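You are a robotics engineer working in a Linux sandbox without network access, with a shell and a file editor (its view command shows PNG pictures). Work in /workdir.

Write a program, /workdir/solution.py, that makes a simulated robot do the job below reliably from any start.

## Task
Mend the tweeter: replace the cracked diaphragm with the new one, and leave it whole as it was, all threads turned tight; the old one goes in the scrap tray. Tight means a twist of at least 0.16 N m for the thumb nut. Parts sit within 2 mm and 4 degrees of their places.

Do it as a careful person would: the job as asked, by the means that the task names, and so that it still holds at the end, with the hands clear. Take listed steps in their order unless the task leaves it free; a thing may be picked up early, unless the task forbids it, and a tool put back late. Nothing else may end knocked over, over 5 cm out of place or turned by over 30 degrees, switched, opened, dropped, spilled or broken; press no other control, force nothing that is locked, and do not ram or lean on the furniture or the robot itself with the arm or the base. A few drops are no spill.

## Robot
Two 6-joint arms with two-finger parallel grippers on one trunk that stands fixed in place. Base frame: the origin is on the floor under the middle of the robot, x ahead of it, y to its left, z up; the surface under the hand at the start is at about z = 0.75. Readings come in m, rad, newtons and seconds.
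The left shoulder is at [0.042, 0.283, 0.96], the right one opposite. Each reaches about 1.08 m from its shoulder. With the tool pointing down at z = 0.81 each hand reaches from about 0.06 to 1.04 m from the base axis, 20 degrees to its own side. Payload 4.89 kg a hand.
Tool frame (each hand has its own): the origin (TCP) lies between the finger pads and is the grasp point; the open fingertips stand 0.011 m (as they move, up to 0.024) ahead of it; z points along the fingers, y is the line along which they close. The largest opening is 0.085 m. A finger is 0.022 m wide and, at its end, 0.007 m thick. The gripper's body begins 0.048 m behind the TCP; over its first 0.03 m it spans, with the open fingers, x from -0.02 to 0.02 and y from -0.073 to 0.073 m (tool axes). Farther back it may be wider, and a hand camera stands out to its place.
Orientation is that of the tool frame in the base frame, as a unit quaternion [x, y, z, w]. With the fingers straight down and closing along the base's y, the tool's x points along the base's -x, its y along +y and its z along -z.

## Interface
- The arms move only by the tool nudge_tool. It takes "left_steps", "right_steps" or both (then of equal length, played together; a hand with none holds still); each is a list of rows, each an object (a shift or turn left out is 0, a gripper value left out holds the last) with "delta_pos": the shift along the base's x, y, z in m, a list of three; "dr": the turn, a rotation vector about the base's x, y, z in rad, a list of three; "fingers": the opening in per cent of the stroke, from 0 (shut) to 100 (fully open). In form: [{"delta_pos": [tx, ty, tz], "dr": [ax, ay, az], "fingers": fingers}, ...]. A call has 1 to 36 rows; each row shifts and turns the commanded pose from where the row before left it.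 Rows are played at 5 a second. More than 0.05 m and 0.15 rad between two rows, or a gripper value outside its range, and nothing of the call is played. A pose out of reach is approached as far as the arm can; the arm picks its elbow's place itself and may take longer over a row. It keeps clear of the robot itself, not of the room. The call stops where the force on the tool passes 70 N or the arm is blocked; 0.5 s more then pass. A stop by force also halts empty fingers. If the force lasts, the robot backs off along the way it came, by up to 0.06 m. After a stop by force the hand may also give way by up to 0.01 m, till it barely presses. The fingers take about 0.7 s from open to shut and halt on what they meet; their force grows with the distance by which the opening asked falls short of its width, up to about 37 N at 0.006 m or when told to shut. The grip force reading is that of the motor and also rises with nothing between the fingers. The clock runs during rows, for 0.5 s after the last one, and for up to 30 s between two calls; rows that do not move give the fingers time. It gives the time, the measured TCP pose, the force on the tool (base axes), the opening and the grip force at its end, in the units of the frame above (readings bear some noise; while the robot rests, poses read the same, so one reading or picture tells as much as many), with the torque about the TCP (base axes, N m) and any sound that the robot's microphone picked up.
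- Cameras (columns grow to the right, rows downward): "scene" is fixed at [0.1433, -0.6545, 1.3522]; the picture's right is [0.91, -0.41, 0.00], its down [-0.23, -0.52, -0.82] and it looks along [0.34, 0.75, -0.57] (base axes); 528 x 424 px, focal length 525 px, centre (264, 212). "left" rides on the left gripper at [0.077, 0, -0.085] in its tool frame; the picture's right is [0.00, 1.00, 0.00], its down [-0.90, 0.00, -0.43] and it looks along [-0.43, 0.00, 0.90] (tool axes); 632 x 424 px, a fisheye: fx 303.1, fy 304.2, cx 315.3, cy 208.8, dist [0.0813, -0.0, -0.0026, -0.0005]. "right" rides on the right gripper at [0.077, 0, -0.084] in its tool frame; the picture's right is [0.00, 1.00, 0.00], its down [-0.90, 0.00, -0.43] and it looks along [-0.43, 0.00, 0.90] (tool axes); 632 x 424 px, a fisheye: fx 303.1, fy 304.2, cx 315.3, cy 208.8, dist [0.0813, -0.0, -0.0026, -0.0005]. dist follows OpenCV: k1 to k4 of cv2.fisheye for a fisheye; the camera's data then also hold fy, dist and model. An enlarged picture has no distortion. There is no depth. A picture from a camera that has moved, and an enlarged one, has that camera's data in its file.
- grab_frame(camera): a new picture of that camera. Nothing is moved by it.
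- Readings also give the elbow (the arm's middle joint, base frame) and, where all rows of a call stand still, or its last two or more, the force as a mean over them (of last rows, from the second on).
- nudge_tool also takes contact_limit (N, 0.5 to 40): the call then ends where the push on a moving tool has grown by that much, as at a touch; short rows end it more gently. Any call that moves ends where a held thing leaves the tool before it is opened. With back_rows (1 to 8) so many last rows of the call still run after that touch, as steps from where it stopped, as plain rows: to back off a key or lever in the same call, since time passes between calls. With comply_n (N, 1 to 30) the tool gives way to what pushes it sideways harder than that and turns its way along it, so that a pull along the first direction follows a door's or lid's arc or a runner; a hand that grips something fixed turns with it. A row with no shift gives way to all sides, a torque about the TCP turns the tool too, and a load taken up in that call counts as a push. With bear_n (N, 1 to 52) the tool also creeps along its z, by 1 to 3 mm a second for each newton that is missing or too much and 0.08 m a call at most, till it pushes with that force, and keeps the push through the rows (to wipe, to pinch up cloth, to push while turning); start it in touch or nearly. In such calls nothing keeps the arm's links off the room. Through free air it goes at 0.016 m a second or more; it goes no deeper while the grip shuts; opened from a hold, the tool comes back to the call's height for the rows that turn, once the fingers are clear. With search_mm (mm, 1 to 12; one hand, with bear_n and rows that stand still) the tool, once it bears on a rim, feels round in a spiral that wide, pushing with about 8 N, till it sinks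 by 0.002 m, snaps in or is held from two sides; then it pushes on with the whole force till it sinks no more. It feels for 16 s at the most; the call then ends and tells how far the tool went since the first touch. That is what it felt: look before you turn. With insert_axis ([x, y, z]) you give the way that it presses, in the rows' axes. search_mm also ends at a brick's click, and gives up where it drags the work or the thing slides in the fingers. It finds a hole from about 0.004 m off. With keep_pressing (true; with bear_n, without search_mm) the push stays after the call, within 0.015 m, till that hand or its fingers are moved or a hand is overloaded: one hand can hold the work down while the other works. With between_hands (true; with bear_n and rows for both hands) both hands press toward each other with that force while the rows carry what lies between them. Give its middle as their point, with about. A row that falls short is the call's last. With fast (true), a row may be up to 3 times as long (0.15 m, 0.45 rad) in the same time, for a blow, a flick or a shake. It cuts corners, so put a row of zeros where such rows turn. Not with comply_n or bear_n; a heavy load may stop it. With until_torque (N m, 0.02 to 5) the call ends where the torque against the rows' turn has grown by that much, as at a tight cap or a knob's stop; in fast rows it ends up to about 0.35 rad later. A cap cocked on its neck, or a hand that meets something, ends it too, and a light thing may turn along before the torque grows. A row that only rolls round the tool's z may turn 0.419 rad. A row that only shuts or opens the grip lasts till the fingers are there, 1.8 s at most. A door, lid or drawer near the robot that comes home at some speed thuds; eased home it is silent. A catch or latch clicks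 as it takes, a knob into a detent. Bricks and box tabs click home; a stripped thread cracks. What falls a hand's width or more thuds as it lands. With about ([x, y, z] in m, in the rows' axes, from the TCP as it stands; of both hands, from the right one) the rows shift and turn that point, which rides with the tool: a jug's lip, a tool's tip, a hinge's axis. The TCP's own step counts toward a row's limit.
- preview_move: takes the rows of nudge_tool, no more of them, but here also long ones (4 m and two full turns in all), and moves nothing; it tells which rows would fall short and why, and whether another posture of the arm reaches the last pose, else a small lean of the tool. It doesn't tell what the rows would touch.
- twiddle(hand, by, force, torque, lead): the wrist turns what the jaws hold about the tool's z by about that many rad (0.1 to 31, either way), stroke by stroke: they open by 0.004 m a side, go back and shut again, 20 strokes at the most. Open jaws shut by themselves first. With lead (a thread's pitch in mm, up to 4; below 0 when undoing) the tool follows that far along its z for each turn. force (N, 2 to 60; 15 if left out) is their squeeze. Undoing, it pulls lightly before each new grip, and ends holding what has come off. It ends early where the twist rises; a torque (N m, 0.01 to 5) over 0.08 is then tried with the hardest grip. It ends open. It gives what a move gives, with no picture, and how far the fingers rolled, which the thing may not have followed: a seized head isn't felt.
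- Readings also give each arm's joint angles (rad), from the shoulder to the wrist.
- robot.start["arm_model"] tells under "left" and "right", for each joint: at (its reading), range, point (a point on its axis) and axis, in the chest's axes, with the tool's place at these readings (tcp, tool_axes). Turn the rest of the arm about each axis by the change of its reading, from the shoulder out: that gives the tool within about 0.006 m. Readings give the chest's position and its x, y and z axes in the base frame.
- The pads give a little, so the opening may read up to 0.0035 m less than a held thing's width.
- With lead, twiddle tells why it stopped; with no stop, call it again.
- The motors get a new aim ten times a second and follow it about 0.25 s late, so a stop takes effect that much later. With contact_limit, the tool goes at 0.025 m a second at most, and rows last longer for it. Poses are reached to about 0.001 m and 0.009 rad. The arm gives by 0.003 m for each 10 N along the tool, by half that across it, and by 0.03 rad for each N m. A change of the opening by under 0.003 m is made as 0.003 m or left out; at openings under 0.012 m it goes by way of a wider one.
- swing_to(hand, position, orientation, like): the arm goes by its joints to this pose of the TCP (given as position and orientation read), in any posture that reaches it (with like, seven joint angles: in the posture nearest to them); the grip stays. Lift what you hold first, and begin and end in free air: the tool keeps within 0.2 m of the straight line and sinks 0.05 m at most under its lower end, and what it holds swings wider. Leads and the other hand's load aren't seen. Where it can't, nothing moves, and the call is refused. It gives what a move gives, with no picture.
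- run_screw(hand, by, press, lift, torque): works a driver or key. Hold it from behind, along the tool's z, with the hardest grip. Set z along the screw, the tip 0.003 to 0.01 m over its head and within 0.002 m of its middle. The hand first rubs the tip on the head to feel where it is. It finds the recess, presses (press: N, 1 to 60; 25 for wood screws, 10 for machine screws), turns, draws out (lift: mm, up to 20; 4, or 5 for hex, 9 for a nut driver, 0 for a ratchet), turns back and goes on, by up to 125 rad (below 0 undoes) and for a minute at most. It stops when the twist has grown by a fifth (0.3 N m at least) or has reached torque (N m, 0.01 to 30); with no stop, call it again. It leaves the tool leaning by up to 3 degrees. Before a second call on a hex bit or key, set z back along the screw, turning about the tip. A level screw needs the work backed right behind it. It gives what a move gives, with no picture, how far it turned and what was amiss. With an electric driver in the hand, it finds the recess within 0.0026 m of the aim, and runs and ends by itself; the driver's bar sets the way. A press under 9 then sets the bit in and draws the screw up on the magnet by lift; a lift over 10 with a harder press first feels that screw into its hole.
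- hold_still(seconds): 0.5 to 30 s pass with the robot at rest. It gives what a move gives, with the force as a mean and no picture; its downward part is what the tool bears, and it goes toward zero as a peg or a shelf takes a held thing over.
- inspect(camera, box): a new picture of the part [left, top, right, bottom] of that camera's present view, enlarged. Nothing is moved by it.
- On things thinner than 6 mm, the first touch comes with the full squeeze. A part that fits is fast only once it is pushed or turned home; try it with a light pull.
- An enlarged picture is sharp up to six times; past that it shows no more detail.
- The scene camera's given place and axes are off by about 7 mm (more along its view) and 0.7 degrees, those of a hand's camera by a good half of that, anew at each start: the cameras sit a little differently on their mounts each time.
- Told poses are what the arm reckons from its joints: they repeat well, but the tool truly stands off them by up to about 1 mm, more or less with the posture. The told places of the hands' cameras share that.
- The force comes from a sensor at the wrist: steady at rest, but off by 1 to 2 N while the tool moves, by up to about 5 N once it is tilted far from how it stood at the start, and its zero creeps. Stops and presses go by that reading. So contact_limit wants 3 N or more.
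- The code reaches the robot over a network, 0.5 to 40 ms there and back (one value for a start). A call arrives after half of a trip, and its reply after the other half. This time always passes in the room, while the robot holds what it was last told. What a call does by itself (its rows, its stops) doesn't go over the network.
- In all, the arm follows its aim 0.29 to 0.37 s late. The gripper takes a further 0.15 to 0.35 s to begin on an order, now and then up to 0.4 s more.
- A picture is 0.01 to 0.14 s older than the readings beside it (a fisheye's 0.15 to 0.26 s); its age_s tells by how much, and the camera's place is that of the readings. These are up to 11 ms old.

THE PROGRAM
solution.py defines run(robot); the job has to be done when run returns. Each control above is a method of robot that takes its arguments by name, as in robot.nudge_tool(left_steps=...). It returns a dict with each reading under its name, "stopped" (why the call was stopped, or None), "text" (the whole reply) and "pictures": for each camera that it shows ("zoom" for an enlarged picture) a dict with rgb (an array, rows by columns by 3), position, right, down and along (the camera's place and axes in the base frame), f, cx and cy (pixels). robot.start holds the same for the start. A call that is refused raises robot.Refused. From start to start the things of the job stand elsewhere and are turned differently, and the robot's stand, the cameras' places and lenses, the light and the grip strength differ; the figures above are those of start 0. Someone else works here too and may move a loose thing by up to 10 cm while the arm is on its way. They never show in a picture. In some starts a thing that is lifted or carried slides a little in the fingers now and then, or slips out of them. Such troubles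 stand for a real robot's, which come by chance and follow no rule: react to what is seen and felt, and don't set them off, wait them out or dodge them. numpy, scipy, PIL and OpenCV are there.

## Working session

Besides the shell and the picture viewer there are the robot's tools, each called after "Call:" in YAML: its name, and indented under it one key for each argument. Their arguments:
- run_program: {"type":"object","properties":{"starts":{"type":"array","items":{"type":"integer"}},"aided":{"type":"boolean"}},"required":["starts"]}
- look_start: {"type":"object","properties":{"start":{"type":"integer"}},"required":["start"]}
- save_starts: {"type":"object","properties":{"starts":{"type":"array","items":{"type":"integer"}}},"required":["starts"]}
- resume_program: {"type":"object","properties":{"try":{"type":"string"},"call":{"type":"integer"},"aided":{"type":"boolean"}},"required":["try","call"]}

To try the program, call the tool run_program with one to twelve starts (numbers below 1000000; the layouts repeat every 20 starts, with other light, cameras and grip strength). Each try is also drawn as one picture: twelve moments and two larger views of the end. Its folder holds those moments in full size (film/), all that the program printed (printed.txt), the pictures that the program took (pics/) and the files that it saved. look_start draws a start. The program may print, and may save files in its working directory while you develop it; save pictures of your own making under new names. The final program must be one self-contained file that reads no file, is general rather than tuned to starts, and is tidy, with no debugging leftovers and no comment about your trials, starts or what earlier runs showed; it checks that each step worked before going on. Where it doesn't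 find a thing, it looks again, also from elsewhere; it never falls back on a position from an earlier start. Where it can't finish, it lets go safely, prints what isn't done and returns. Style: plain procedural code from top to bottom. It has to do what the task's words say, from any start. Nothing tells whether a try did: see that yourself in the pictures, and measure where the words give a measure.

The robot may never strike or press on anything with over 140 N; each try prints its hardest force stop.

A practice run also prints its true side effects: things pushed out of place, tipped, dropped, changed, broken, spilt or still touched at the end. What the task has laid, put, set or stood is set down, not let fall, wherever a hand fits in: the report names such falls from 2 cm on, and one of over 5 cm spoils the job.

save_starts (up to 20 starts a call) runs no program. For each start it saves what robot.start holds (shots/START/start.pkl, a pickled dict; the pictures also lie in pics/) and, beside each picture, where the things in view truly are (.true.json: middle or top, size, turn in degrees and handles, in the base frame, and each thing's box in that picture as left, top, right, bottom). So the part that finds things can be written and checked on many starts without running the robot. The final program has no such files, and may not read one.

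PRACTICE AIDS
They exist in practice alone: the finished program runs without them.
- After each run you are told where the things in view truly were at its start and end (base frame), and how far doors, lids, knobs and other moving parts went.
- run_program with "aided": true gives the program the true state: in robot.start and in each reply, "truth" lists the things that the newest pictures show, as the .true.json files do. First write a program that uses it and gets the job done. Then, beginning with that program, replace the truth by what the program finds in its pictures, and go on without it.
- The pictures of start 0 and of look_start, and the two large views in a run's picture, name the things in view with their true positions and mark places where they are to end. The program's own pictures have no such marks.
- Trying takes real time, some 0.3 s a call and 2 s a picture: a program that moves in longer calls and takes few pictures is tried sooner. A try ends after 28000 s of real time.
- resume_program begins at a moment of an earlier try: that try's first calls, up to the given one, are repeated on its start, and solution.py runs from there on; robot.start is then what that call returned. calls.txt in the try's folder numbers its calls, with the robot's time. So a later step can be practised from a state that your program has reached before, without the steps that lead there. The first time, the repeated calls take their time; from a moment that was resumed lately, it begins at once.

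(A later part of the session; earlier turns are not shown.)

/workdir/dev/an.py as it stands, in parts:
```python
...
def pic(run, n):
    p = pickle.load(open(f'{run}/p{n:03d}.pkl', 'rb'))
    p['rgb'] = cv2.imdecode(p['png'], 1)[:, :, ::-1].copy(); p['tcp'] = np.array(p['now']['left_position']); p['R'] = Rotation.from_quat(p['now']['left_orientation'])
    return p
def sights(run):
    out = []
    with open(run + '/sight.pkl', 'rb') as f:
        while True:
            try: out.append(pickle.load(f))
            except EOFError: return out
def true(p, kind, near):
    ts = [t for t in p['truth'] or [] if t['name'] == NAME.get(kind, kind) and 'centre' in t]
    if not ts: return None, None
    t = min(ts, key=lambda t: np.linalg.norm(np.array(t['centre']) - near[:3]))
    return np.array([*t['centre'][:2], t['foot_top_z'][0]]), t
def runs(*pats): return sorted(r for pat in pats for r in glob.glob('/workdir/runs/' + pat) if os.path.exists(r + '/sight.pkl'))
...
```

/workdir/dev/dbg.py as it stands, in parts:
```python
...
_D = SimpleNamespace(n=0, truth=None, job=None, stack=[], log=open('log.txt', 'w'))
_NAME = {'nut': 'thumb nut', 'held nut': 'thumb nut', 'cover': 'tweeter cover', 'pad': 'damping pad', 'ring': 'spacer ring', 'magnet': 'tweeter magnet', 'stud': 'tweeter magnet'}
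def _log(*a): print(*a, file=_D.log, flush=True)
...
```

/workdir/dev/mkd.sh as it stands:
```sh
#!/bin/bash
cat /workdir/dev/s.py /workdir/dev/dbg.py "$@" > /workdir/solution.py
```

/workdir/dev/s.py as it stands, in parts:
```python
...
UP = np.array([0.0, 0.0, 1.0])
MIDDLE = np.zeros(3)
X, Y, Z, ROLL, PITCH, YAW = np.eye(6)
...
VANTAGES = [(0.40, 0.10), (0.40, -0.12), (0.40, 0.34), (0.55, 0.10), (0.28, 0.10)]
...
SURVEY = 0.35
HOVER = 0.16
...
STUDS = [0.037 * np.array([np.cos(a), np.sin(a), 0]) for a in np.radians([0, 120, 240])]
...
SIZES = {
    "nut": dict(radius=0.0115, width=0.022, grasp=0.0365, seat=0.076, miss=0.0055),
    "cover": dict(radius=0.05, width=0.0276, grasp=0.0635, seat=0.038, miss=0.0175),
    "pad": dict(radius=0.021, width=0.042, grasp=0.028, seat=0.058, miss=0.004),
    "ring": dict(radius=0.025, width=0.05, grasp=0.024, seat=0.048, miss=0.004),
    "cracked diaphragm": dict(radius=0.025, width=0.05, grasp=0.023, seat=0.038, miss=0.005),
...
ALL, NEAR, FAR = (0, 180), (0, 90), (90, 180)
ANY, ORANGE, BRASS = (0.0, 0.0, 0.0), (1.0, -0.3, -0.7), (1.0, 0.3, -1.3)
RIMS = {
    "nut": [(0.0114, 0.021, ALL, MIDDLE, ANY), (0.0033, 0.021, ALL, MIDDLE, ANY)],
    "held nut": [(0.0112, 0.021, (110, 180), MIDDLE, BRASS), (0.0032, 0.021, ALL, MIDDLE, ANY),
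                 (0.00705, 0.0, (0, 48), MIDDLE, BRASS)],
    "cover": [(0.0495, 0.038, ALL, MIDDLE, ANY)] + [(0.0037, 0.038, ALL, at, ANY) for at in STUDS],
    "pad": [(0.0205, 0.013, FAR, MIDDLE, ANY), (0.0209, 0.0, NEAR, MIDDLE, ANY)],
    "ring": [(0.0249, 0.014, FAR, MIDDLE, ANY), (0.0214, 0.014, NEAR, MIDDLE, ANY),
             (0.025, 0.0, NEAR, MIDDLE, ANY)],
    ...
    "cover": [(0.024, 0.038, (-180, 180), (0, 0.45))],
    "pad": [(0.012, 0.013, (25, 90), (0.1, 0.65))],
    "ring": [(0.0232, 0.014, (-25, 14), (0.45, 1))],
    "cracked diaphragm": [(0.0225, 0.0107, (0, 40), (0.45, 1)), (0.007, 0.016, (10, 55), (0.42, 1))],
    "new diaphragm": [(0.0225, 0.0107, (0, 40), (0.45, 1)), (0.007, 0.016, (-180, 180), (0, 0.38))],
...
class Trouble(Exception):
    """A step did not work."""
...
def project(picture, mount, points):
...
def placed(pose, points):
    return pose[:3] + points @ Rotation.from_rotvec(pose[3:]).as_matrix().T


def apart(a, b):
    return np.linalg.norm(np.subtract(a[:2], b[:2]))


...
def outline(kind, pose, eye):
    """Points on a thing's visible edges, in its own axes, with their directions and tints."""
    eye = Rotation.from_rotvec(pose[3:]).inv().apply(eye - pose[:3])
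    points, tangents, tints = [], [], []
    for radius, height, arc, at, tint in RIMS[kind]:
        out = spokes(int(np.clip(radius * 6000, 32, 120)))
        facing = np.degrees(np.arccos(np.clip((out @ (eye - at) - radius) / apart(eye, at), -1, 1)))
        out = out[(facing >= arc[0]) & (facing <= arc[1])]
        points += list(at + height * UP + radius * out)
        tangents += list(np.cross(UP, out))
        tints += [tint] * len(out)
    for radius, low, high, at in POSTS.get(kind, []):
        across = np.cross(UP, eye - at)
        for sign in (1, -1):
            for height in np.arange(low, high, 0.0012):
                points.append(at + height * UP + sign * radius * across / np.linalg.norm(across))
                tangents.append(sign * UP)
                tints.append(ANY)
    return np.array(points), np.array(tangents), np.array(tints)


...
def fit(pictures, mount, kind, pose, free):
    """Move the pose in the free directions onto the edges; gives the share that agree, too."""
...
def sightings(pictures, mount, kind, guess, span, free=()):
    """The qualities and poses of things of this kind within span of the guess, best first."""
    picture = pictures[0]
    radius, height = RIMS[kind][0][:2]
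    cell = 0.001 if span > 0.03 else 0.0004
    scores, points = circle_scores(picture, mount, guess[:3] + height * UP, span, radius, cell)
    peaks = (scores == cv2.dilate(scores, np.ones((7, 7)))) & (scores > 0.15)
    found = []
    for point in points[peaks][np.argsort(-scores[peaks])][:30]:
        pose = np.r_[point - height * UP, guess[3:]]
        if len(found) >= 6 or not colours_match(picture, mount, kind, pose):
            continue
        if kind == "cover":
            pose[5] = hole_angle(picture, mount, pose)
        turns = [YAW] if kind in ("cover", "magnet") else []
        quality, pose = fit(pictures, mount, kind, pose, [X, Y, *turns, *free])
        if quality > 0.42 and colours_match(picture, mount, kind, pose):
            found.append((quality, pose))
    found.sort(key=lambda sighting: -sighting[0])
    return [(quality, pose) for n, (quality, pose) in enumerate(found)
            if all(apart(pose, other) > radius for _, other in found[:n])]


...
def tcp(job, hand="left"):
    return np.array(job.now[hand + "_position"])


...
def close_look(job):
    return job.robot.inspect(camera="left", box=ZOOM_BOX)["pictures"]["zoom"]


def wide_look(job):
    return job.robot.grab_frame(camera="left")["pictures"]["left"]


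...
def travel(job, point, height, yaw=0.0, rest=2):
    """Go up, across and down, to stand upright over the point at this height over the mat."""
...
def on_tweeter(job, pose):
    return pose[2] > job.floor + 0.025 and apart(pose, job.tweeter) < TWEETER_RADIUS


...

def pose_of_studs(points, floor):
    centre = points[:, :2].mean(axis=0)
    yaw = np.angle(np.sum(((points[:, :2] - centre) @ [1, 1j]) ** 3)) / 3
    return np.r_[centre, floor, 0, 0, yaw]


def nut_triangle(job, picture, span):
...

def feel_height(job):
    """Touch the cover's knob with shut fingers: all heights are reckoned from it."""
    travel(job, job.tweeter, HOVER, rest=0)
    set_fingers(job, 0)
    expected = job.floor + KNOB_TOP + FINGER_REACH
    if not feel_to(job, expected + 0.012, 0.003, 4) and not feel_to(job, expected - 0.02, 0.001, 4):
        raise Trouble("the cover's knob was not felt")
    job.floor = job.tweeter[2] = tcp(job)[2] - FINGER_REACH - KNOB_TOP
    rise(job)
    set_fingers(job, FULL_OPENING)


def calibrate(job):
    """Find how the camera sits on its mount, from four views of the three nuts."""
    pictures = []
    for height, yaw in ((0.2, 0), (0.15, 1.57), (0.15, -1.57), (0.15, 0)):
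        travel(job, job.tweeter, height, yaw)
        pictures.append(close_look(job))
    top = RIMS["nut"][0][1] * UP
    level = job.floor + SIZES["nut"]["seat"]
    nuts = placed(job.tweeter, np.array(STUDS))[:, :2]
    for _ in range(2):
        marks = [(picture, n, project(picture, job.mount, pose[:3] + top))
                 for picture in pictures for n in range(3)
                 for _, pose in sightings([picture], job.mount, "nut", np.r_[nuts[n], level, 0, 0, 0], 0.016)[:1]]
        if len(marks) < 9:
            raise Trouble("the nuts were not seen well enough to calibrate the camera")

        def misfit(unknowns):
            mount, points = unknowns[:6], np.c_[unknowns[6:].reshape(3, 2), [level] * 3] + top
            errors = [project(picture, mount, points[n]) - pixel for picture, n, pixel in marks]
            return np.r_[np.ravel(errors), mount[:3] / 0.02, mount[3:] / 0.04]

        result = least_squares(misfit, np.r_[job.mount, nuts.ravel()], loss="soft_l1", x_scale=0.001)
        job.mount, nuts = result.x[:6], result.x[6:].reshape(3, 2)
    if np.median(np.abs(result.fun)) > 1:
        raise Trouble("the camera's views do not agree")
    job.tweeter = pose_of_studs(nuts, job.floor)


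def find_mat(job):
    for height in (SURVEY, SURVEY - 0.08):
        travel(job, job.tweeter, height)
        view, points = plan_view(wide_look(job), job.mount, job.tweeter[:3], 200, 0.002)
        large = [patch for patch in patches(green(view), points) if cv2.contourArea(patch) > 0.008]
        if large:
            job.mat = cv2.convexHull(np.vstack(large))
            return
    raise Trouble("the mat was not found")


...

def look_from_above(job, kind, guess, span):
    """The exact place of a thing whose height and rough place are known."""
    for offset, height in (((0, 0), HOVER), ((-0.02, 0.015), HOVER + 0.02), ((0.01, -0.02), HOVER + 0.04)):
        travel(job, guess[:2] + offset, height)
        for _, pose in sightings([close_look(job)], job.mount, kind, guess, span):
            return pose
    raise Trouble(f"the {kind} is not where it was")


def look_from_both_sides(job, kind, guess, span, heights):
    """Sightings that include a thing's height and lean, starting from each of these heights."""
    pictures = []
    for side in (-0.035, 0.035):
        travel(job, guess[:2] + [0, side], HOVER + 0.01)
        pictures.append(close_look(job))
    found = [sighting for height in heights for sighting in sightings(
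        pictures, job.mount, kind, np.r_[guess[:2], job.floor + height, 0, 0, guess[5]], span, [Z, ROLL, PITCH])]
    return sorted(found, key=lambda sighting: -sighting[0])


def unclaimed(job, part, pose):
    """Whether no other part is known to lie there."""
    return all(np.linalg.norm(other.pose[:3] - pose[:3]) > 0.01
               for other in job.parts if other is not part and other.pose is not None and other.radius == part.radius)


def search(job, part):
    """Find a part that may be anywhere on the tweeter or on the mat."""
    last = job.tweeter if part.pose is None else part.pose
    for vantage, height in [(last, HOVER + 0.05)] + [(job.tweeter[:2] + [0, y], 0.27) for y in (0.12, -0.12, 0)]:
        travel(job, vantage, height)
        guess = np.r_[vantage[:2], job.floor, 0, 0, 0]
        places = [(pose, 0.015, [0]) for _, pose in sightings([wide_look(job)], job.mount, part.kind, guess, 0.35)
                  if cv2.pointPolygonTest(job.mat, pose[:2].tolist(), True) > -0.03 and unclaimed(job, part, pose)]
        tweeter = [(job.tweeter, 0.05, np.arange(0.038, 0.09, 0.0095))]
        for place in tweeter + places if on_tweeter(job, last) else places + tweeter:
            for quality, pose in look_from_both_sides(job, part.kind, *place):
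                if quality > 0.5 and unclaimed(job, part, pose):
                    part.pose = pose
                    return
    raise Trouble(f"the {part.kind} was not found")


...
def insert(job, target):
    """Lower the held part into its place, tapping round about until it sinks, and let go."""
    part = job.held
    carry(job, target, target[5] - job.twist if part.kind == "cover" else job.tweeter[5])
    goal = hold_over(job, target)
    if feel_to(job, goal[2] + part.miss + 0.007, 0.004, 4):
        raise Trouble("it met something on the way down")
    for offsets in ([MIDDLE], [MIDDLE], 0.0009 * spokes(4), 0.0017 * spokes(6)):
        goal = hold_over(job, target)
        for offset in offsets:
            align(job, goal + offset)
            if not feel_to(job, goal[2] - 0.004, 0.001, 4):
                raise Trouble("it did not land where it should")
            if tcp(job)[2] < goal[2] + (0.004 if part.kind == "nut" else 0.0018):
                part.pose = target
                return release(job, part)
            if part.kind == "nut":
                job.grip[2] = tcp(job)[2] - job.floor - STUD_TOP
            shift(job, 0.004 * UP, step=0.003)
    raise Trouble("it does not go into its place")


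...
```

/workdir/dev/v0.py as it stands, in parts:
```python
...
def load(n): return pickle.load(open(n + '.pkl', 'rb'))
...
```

View /workdir/pics/m.png

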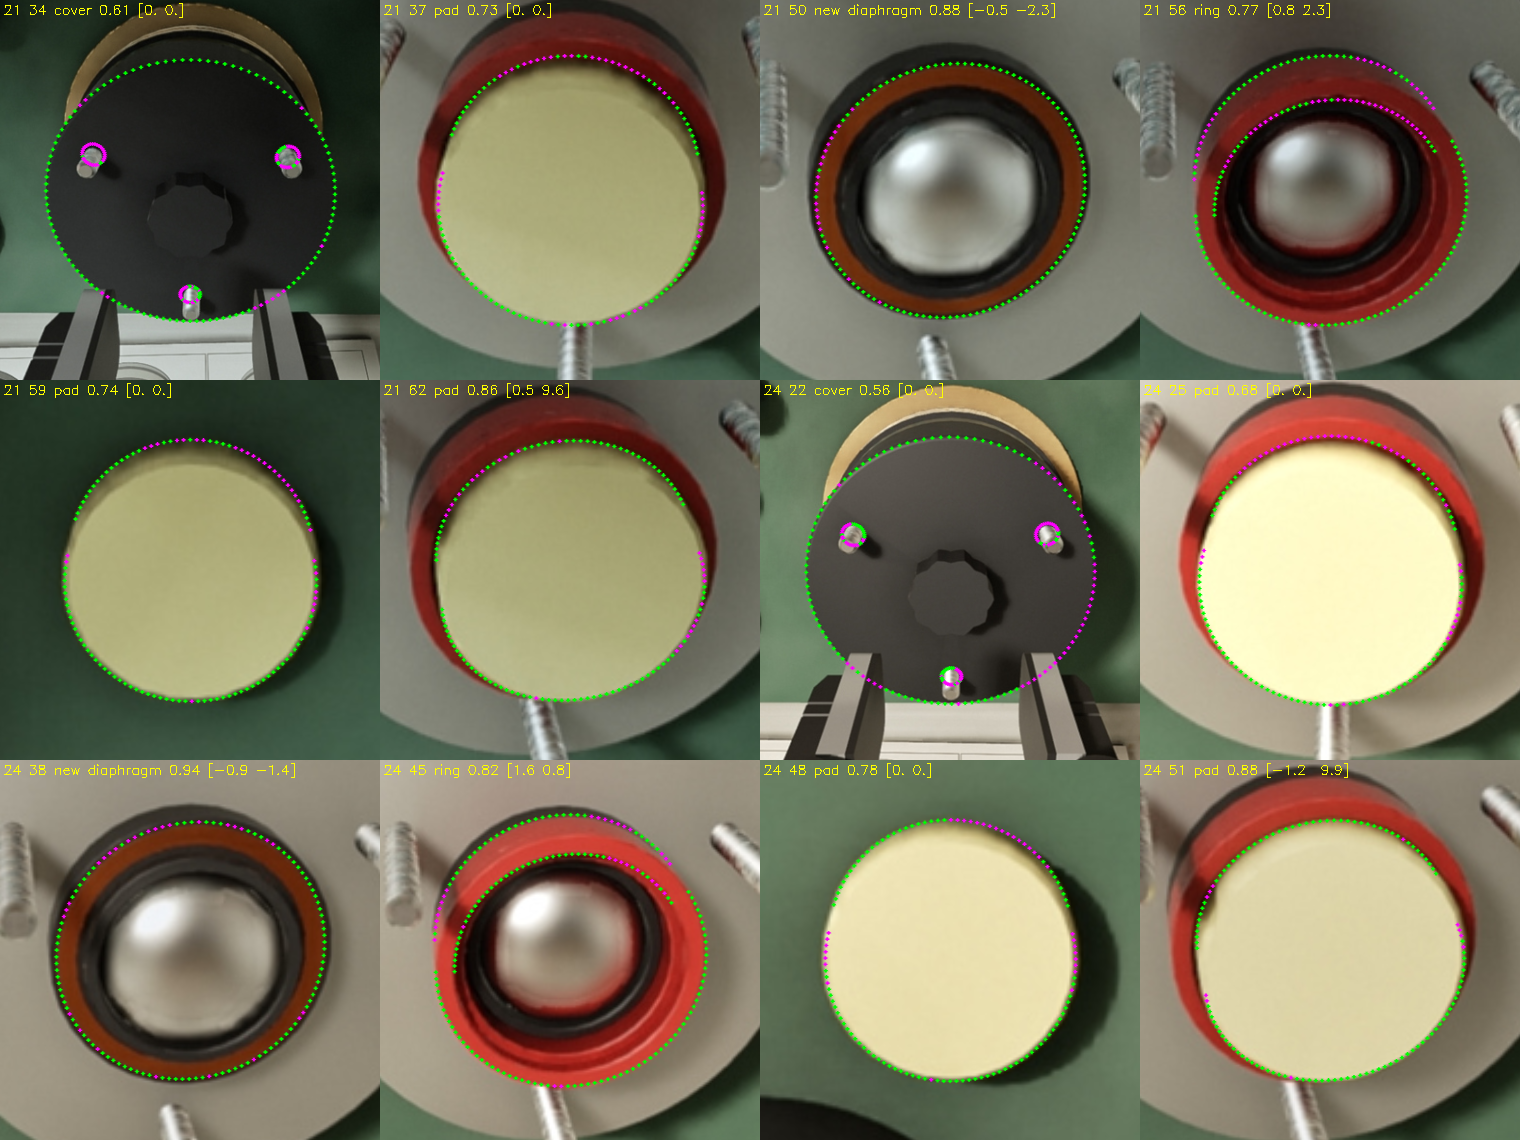

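```bash
cd /workdir/dev && cat > t13.py <<'E'
from an import *
import s, sys
from s import *
for run in runs(*sys.argv[1:]):
    for g in sights(run):
        if 'in_hand' not in g['stack']: continue
        p=pic(run,g['n']); T,t=true(p,g['kind'],g['guess']); R=p['R'].inv()
        if T is None: print('no truth',g['n']); continue
        k=g['kind'].replace('held ','')
        loc=R.apply(T-p['tcp'])*1e3-[0,0,SIZES[k]['grasp']*1e3]
        guess=g['guess'].copy(); guess[2]=T[2]
        lean=np.r_[0,0,0,p['R'].apply([0,1,0])]
        o=sightings([p],g['mount'],g['kind'],guess,0.012,[lean]); o2=sightings([p],g['mount'],g['kind'],guess,0.012,[lean,Z])
        if not o or not o2: print('NONE',run,g['n']); continue
        print(run[-7:],g['n'],k[:7],g['stack'][-3][:6],'true',loc.round(1),t['tilt'],'| fixed q%.2f'%o[0][0],(R.apply(o[0][1][:3]-p['tcp'])*1e3)[:2].round(1),np.degrees(R.apply(o[0][1][3:]))[1].round(1),'| free dz %.1f'%(R.apply(o2[0][1][:3]-T)[2]*1e3))
E
python3 t13.py 015_start23 015_start21 | awk '!(/pad/ && ++c>14)'
```

```text
start21 26 nut set_do true [0.  0.4 0.4] 0 | fixed q0.85 [0.2 0.1] -0.3 | free dz -0.2
start21 29 nut set_do true [-0.2  0.5 -0.4] 0 | fixed q0.88 [0.6 0.2] 0.1 | free dz -1.1
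start21 32 nut set_do true [0.3 0.3 0.1] 0 | fixed q0.78 [ 1.  -0.2] 0.3 | free dz 0.4
start21 35 cover set_do true [-1.6 -0.3 -0.2] 0 | fixed q0.71 [-1.2  0.3] 0.2 | free dz -0.1
start21 38 pad set_do true [0.2 0.8 0.3] 0 | fixed q0.81 [-0.2  0.5] 2.9 | free dz 0.8
start21 41 ring set_do true [-0.4  0.1 -0.7] 1 | fixed q0.81 [0.1 0.3] 0.3 | free dz 1.1
start21 44 cracked set_do true [0.2 0.4 0.4] 0 | fixed q0.92 [-0.   0.1] -1.2 | free dz -0.5
start21 48 new dia insert true [1.2 0.8 0.5] 0 | fixed q0.96 [1.6 0.5] -0.1 | free dz 0.1
start21 49 new dia insert true [0.8 0.3 0.7] 0 | fixed q0.99 [ 1.1 -0. ] -0.7 | free dz -0.4
start21 54 ring insert true [ 0.3 -0.   0.3] 0 | fixed q0.92 [-0.   0.1] -0.2 | free dz 0.7
start21 55 ring insert true [ 0.8 -0.  -0. ] 0 | fixed q0.85 [ 0.5 -0.1] -0.1 | free dz 0.3
start21 60 pad insert true [0.2 0.3 0.2] 1 | fixed q0.80 [0.3 0.2] 3.3 | free dz 1.1
start21 61 pad insert true [ 0.2 -0.6 -0.7] 1 | fixed q0.71 [ 0.7 -0.2] 4.4 | free dz 1.6
start21 68 pad insert true [-0.6  0.7  0.4] 0 | fixed q0.82 [-0.8  0.1] 3.5 | free dz 1.2
start21 69 pad insert true [-0.6  0.3  0.7] 0 | fixed q0.82 [-0.8  0.3] 3.1 | free dz 1.0
start21 76 pad insert true [-0.6  0.4  0.3] 1 | fixed q0.87 [-0.8  0.1] 2.7 | free dz 0.9
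start21 77 pad insert true [0.1 0.3 0.2] 1 | fixed q0.84 [-0.6  0.1] 2.6 | free dz 0.6
start21 84 pad insert true [-0.4  0.3  0.9] 1 | fixed q0.82 [-0.8  0.1] 3.9 | free dz 1.6
start21 85 pad insert true [-0.6  0.6  0.8] 1 | fixed q0.74 [-0.8  0.2] 3.4 | free dz 1.1
start21 92 pad insert true [-1.3  0.6  0.9] 0 | fixed q0.86 [-1.3  0.5] 2.3 | free dz 1.0
start21 93 pad insert true [-1.2 -0.3  0.9] 0 | fixed q0.83 [-1.2  0.4] 2.6 | free dz 1.0
start21 100 pad insert true [-0.4 -0.2 -0.2] 0 | fixed q0.81 [-0.4 -0.1] 4.1 | free dz 2.0
start21 101 pad insert true [-0.9  0.6  0.5] 0 | fixed q0.77 [-1.   0.2] 2.6 | free dz 1.2
start23 14 nut set_do true [0.3 0.  0.2] 0 | fixed q0.76 [-0.1 -0.4] -0.8 | free dz 0.9
start23 17 nut set_do true [-0.2 -0.2 -0.4] 0 | fixed q0.80 [-0.2 -0.5] -0.5 | free dz 1.4
start23 20 nut set_do true [0.2 0.4 0.2] 0 | fixed q0.75 [ 0.3 -0.4] -1.2 | free dz 1.4
start23 23 cover set_do true [ 0.8 -0.2  0.3] 0 | fixed q0.56 [ 0.7 -0.3] 1.3 | free dz 1.3
start23 26 pad set_do true [ 0.5 -0.2  0.1] 1 | fixed q0.80 [ 0.2 -0.2] 4.9 | free dz 2.2
start23 29 ring set_do true [ 0.7 -0.1 -0.5] 0 | fixed q0.52 [ 1.  -0.8] 3.5 | free dz 2.8
start23 32 cracked set_do true [ 0.4  0.5 -0. ] 0 | fixed q0.64 [ 1.3 -0.4] 1.9 | free dz 2.4
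start23 36 new dia insert true [ 0.8  0.8 -1.8] 1 | fixed q0.78 [ 1.9 -0.4] 1.7 | free dz 1.9
start23 37 new dia insert true [ 0.9 -0.  -1.8] 1 | fixed q0.76 [ 1.9 -0.3] 1.8 | free dz 1.7
start23 42 ring insert true [ 0.4 -0.  -0.4] 0 | fixed q0.58 [10.  -0.8] -0.8 | free dz 2.2
start23 43 ring insert true [ 0.2 -0.3 -0.8] 0 | fixed q0.52 [-0.5 -1.2] 6.3 | free dz 2.2
start23 45 ring set_do true [ 0.7  0.4 -0.7] 0 | fixed q0.57 [10.3 -0.5] -0.6 | free dz 2.7
start23 51 ring insert true [ 0.5  0.1 -1.6] 0 | fixed q0.54 [ 1.1 -0.3] 2.7 | free dz 2.2
start23 52 ring insert true [ 0.9  0.1 -1.6] 0 | fixed q0.53 [10.7 -1. ] -0.6 | free dz 2.2
```

```bash
cd /workdir/dev && cat > t14.py <<'E'
from an import *
import s, sys
from s import *
def calib(pictures, floor, tw, rigid, free):
    mount=np.zeros(6); top=0.021*UP; level=floor+0.076
    nuts=placed(tw,np.array(STUDS))[:,:2]; pose=tw.copy(); qs=[]
    for it in range(2):
        marks=[]; qs=[]
        for p in pictures:
            for n in range(3):
                for q,po in sightings([p],mount,'nut',np.r_[nuts[n],level,0,0,0],0.016,free)[:1]:
                    marks.append((p,n,project(p,mount,po[:3]+top))); qs.append(q)
        def pts(u): return placed(np.r_[u[6:8],level,0,0,u[8]],np.array(STUDS))+top if rigid else np.c_[u[6:].reshape(3,2),[level]*3]+top
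        def mis(u):
            P=pts(u); return np.r_[np.ravel([project(p,u[:6],P[n])-px for p,n,px in marks]),u[:3]/0.02,u[3:6]/0.04]
        r=least_squares(mis,np.r_[mount,pose[[0,1,5]] if rigid else nuts.ravel()],loss='soft_l1',x_scale=0.001)
        mount=r.x[:6]; nuts=pts(r.x)[:,:2]; pose=pose_of_studs(nuts,floor)
        if it==0: q0=(len(marks),min(qs))
    return mount,pose,np.linalg.norm(nuts-nuts.mean(0),axis=1).mean(),np.abs(r.fun[:-6]).mean(),q0,min(qs)
if __name__=='__main__':
  for run in runs(*sys.argv[1:]):
    S=sights(run); ns=sorted({g['n'] for g in S if 'calibrate' in g['stack']})[-4:]
    P=[pic(run,n) for n in ns]; C,_=true(P[0],'cover',P[0]['tcp']); tw=np.r_[C[:2],P[0]['floor'],0,0,0]
    for rigid in (0,1):
        m,pose,rad,res,q0,q=calib(P,P[0]['floor'],tw,rigid,[Z])
        dz=[]
        for g in S:
            if 'in_hand' in g['stack'] and 'nut' not in g['kind'] and len(dz)<8:
                p=pic(run,g['n']); T,t=true(p,g['kind'],g['guess'])
                o=sightings([p],m,g['kind'],np.r_[T,0,0,g['guess'][5]],0.004,[np.r_[0,0,0,p['R'].apply([0,1,0])],Z]); dz.append((o[0][1][:3]-T)*1e3)
        print(run[-8:],rigid,m*1e3,'r %.2f res %.2f'%(rad*1e3,res),'n,q',q0[0],round(q0[1],2),round(q,2),'C',(pose[:2]-C[:2])*1e3,'inhand',np.mean(dz,0) if dz else '')
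E
python3 t14.py '013*' '015*'
```

```text
_start21 0 [ 3.84 -5.16  4.3  -1.74 -0.56  4.84] r 37.01 res 0.21 n,q 11 0.9 0.92 C [-0.2   0.03] inhand [ 0.04 -0.04 -0.  ]
_start21 1 [ 3.87 -5.12  4.36 -1.5  -0.72  4.78] r 37.00 res 0.21 n,q 11 0.9 0.89 C [-0.2   0.03] inhand [ 0.09 -0.03 -0.06]
_start42 0 [-2.67  0.32 -0.92  1.89  6.53 -3.68] r 36.85 res 0.36 n,q 12 0.88 0.87 C [-0.12  0.63] inhand [ 0.21  0.56 -0.79]
_start42 1 [-2.69  0.12 -1.54  0.86  6.57 -3.95] r 37.00 res 0.36 n,q 12 0.88 0.88 C [-0.12  0.62] inhand [-0.12  0.55 -0.23]
3_start5 0 [ 2.99  1.07 -0.57  2.96  1.97 -1.56] r 37.01 res 0.31 n,q 12 0.82 0.83 C [ 0.72 -0.27] inhand [ 0.81 -0.31  0.24]
3_start5 1 [ 2.99  1.08 -0.54  2.98  1.96 -1.54] r 37.00 res 0.31 n,q 12 0.82 0.83 C [ 0.73 -0.27] inhand [ 0.81 -0.31  0.22]
_start21 0 [ 3.91 -4.94  4.77 -0.42 -1.84 -0.43] r 36.91 res 0.25 n,q 12 0.89 0.89 C [-0.28 -0.18] inhand [ 0.21 -0.02 -0.27]
_start21 1 [ 3.94 -5.05  4.42 -0.93 -2.01 -0.4 ] r 37.00 res 0.26 n,q 12 0.89 0.89 C [-0.29 -0.17] inhand [ 0.02 -0.    0.03]
_start22 0 [-1.16  3.93 11.11  4.06 -1.71 -4.4 ] r 36.67 res 0.29 n,q 12 0.84 0.84 C [ 0.04 -0.13] inhand 
_start22 1 [-1.21  3.56  9.83  1.91 -1.51 -5.19] r 37.00 res 0.34 n,q 12 0.84 0.8 C [ 0.07 -0.13] inhand 
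_start23 0 [-2.62 -0.64  0.91 -1.58 -8.31  3.48] r 36.51 res 0.18 n,q 12 0.83 0.82 C [ 0.01 -0.81] inhand [ 1.28 -0.37 -2.05]
_start23 1 [-2.65 -1.31 -1.12 -5.04 -8.32  3.01] r 37.00 res 0.23 n,q 12 0.83 0.82 C [ 0.   -0.85] inhand [ 0.19 -0.38 -0.23]
_start24 0 [1.48 3.52 0.95 1.66 0.22 2.87] r 36.85 res 0.17 n,q 12 0.87 0.83 C [ 0.26 -0.81] inhand [ 0.74 -0.56 -0.75]
_start24 1 [1.49 3.32 0.36 0.55 0.2  2.3 ] r 37.00 res 0.19 n,q 12 0.87 0.87 C [ 0.27 -0.8 ] inhand [ 0.48 -0.56 -0.28]
```

```bash
cd /workdir/dev && python3 - <<'E'
s=open('s.py').read()
old=s[s.index('    top = RIMS["nut"][0][1] * UP\n'):s.index('def find_mat')]
new='''    top = RIMS["nut"][0][1] * UP
    nuts = np.array(STUDS) + SIZES["nut"]["seat"] * UP
    for _ in range(2):
        marks = [(picture, nut + top, project(picture, job.mount, pose[:3] + top))
                 for picture in pictures for nut in nuts for _, pose in
                 sightings([picture], job.mount, "nut", np.r_[placed(job.tweeter, nut), 0, 0, 0], 0.02, [Z])[:1]]
        if len(marks) < 9:
            raise Trouble("the nuts were not seen well enough to calibrate the camera")

        def misfit(unknowns):
            mount, tweeter = unknowns[:6], job.tweeter + unknowns[6:] @ [X, Y, YAW]
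            errors = [project(picture, mount, placed(tweeter, point)) - pixel for picture, point, pixel in marks]
            return np.r_[np.ravel(errors), mount[:3] / 0.02, mount[3:] / 0.04]

        result = least_squares(misfit, np.r_[job.mount, 0, 0, 0], loss="soft_l1", x_scale=0.001)
        job.mount, job.tweeter = result.x[:6], job.tweeter + result.x[6:] @ [X, Y, YAW]
    if np.median(np.abs(result.fun)) > 1:
        raise Trouble("the camera's views do not agree")


'''
s=s.replace(old,new)
old=s[s.index('def pose_of_studs'):s.index('def feel_height')]
new='''def nut_triangle(job, picture, span, free=()):
    """The tweeter's pose, if the picture shows three nuts spaced like its studs."""
    guess = np.r_[tcp(job)[:2], job.floor + SIZES["nut"]["seat"], 0, 0, 0]
    nuts = [pose[:2] for _, pose in sightings([picture], job.mount, "nut", guess, span, free)]
    for trio in combinations(nuts, 3):
        if all(abs(apart(a, b) - apart(*STUDS[:2])) < 0.006 for a, b in combinations(trio, 2)):
            centre = np.mean(trio, axis=0)
            return np.r_[centre, job.floor, 0, 0, np.angle(np.sum(((trio - centre) @ [1, 1j]) ** 3)) / 3]
    return None


def find_tweeter(job):
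    for vantage in VANTAGES:
        travel(job, vantage, SURVEY)
        rough = nut_triangle(job, wide_look(job), 0.3)
        if rough is not None:
            travel(job, rough, HOVER)
            job.tweeter = nut_triangle(job, close_look(job), 0.07, [Z])
            if job.tweeter is not None:
                return
    raise Trouble("the tweeter was not found")


'''
s=s.replace(old,new)
s=s.replace("np.clip(radius * 6000, 32, 120)","np.clip(radius * 5000, 24, 240)")
open('s.py','w').write(s)
E
cat > recal.py <<'E'
from an import *
import s, sys, json
from types import SimpleNamespace
M=json.load(open('cal.json')) if os.path.exists('cal.json') else {}
for run in runs(*sys.argv[1:]):
    S=sights(run); ns=sorted({g['n'] for g in S if 'calibrate' in g['stack']})[-4:]
    P=[pic(run,n) for n in ns]; C,_=true(P[0],'cover',P[0]['tcp'])
    job=SimpleNamespace(mount=np.zeros(6),floor=P[0]['floor'],tweeter=np.r_[C[:2]+0.004,P[0]['floor'],0,0,0.03])
    it=iter(P); s.travel=lambda *a:0; s.close_look=lambda j:next(it)
    s.calibrate(job); M[run]=job.mount.tolist(); print(run,job.mount*1e3,job.tweeter[:2]-C[:2])
json.dump(M,open('cal.json','w'))
E
python3 recal.py '013*' '015*'
cat > t15.py <<'E'
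from an import *
import s, sys, json
from s import *
M=json.load(open('cal.json'))
D={}
for run in runs('013*','015*'):
    cnt={}
    for g in sights(run):
        if g['kind']!='pad' or g['span']>0.04: continue
        p=pic(run,g['n']); T,t=true(p,'pad',g['guess'])
        if T is None or t['tilt']>0: continue
        ctx='hand' if 'in_hand' in g['stack'] else 'mat' if T[2]<0.77 else 'seat%d'%len(g.get('ns',[0]))
        cnt[ctx]=cnt.get(ctx,0)+1
        if cnt[ctx]<=3: D.setdefault(ctx,[]).append(([pic(run,n) for n in g.get('ns',[g['n']])],np.array(M[run]),T))
PALE=(1,1,0.3)
for name,rims in dict(a=[(0.0205,0.013,FAR,MIDDLE,ANY),(0.0209,0,NEAR,MIDDLE,ANY)],
    b=[(0.0206,0.013,FAR,MIDDLE,ANY),(0.0208,0.001,NEAR,MIDDLE,ANY)],
    c=[(0.0207,0.0125,FAR,MIDDLE,ANY),(0.0207,0.002,NEAR,MIDDLE,ANY)],
    d=[(0.0207,0.0125,FAR,MIDDLE,ANY),(0.0207,0.004,NEAR,MIDDLE,ANY)],
    e=[(0.0207,0.0125,FAR,MIDDLE,ANY),(0.0207,0.005,NEAR,MIDDLE,ANY)]).items():
    s.RIMS['pad']=rims
    for ctx,L in D.items():
        o=[]
        for ps,m,T in L:
            q,pose=fit(ps,m,'pad',np.r_[T,0,0,0],[X,Y]+dict(hand=[Z,PITCH],seat2=[Z,ROLL,PITCH]).get(ctx,[]))
            o.append([q,*(pose[:3]-T)*1e3,np.degrees(pose[4])])
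        print(name,ctx,len(o),np.mean(o,0),np.std(o,0))
E
python3 t15.py
```

```text
/workdir/runs/013_start21 [ 3.9  -5.12  4.34 -1.5  -0.84  4.76] [-0.  0.]
/workdir/runs/013_start42 [-2.73  0.14 -1.52  0.94  6.7  -3.98] [-0.  0.]
/workdir/runs/013_start5 [ 2.99  1.06 -0.57  2.91  1.99 -1.49] [ 0. -0.]
/workdir/runs/015_start21 [ 3.93 -5.06  4.45 -0.99 -1.94 -0.37] [-0. -0.]
/workdir/runs/015_start22 [-1.2   3.55  9.85  1.86 -1.54 -5.28] [ 0. -0.]
/workdir/runs/015_start23 [-2.62 -1.28 -1.06 -4.92 -8.52  3.16] [-0. -0.]
/workdir/runs/015_start24 [ 1.58  3.36  0.37  0.71 -0.31  2.71] [ 0. -0.]
a seat1 14 [ 0.62  0.14 -0.3   0.    0.  ] [0.1  0.68 0.72 0.   0.  ]
a hand 15 [ 0.93  0.88 -0.23 -0.91  1.3 ] [0.04 0.45 0.49 0.44 0.39]
a mat 7 [ 0.78  0.14 -0.18  0.    0.  ] [0.03 0.61 0.96 0.   0.  ]
a seat2 9 [ 0.85 -0.47 -0.7   0.08 10.45] [0.04 0.44 0.66 0.47 0.97]
b seat1 14 [ 0.64 -0.04 -0.31  0.    0.  ] [0.06 0.64 0.73 0.   0.  ]
b hand 15 [ 0.88  0.55 -0.22 -0.87 -0.37] [0.03 0.42 0.49 0.46 0.34]
b mat 7 [ 0.8  -0.08 -0.21  0.    0.  ] [0.04 0.62 0.96 0.   0.  ]
b seat2 9 [ 0.85 -0.56 -0.71 -0.06  8.  ] [0.03 0.45 0.66 0.44 0.98]
c seat1 14 [ 0.76  0.03 -0.37  0.    0.  ] [0.07 0.57 0.71 0.   0.  ]
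c hand 15 [ 0.83 -0.11 -0.19 -0.02 -2.3 ] [0.04 0.43 0.49 0.47 0.34]
c mat 7 [ 0.77 -0.15 -0.28  0.    0.  ] [0.08 0.65 0.96 0.   0.  ]
c seat2 9 [ 0.83 -0.56 -0.71  0.29  4.64] [0.03 0.45 0.64 0.42 1.12]
d seat1 14 [ 0.83 -0.19 -0.38  0.    0.  ] [0.04 0.5  0.71 0.   0.  ]
d hand 15 [ 0.86 -0.56 -0.17  0.25 -4.87] [0.03 0.43 0.48 0.46 0.36]
d mat 7 [ 0.71 -0.2  -0.32  0.    0.  ] [0.09 0.67 0.95 0.   0.  ]
d seat2 9 [ 0.76 -0.37 -0.73  0.08  0.05] [0.05 0.47 0.61 0.39 1.34]
e seat1 14 [ 0.81 -0.32 -0.39  0.    0.  ] [0.06 0.5  0.72 0.   0.  ]
e hand 15 [ 0.85 -0.68 -0.16  0.29 -6.25] [0.04 0.47 0.48 0.46 0.57]
e mat 7 [ 0.69 -0.2  -0.31  0.    0.  ] [0.07 0.67 0.95 0.   0.  ]
e seat2 9 [ 0.74 -0.23 -0.73 -0.05 -1.96] [0.03 0.49 0.61 0.4  1.34]
```

```bash
cd /workdir/dev && python3 - <<'E'
s=open('s.py').read()
def rep(a,b,n=1):
    global s
    assert s.count(a)>=1,a
    s=s.replace(a,b)
rep('''    "pad": [(0.0205, 0.013, FAR, MIDDLE, ANY), (0.0209, 0.0, NEAR, MIDDLE, ANY)],
''','''    "pad": [(0.0207, 0.0127, FAR, MIDDLE, ANY), (0.0209, 0.0005, NEAR, MIDDLE, ANY)],
    "seated pad": [(0.0207, 0.0125, FAR, MIDDLE, ANY), (0.0207, 0.004, NEAR, MIDDLE, ANY)],
''')
rep('''    "pad": [(0.012, 0.013, (25, 90), (0.1, 0.65))],
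''','''    "pad": [(0.012, 0.013, (25, 90), (0.1, 0.65))],
    "seated pad": [(0.012, 0.013, (25, 90), (0.1, 0.65))],
''')
rep('''def look_from_above(job''','''def looks_like(job, kind, pose):
    """The ring hides the lower edge of a pad that sits in it."""
    return "seated pad" if kind == "pad" and on_tweeter(job, pose) else kind


def look_from_above(job''')
rep("sightings([close_look(job)], job.mount, kind, guess, span):","sightings([close_look(job)], job.mount, looks_like(job, kind, guess), guess, span):")
rep('''    found = [sighting for height in heights for sighting in sightings(
        pictures, job.mount, kind, np.r_[guess[:2], job.floor + height, 0, 0, guess[5]], span, [Z, ROLL, PITCH])]
''','''    found = []
    for height in heights:
        start = np.r_[guess[:2], job.floor + height, 0, 0, guess[5]]
        free = [Z] if kind == "nut" else [Z, ROLL, PITCH]
        found += sightings(pictures, job.mount, looks_like(job, kind, start), start, span, free)
''')
rep('''    return all(np.linalg.norm(other.pose[:3] - pose[:3]) > 0.01
               for other in job.parts if other is not part and other.pose is not None and other.radius == part.radius)''',
'''    return all(apart(other.pose, pose) > 0.01 or abs(other.pose[2] - pose[2]) > 0.006
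               for other in job.parts if other is not part and other.pose is not None)''')
rep('''                    part.pose = pose
                    return
''','''                    flat = abs(pose[2] - job.floor) < 0.002 and np.linalg.norm(pose[3:5]) < 0.1
                    part.pose = np.r_[pose[:2], job.floor, 0, 0, pose[5]] if flat else pose
                    return
''')
rep("goal[2] - 0.004, 0.001, 4","goal[2] - 0.006, 0.001, 4")
open('s.py','w').write(s)
for f,k in (('dbg.py',"_NAME = {"),('an.py',"NAME = {")):
    d=open(f).read(); d=d.replace(k,k+"'seated pad': 'damping pad', ",1); open(f,'w').write(d)
E
bash mkd.sh; rm -rf ../runs/00[2-9]_* ../runs/01[0-2]_*; df -h /workdir | tail -1
```

```text
/dev/vda        252G  1.8G   80G   3% /
```

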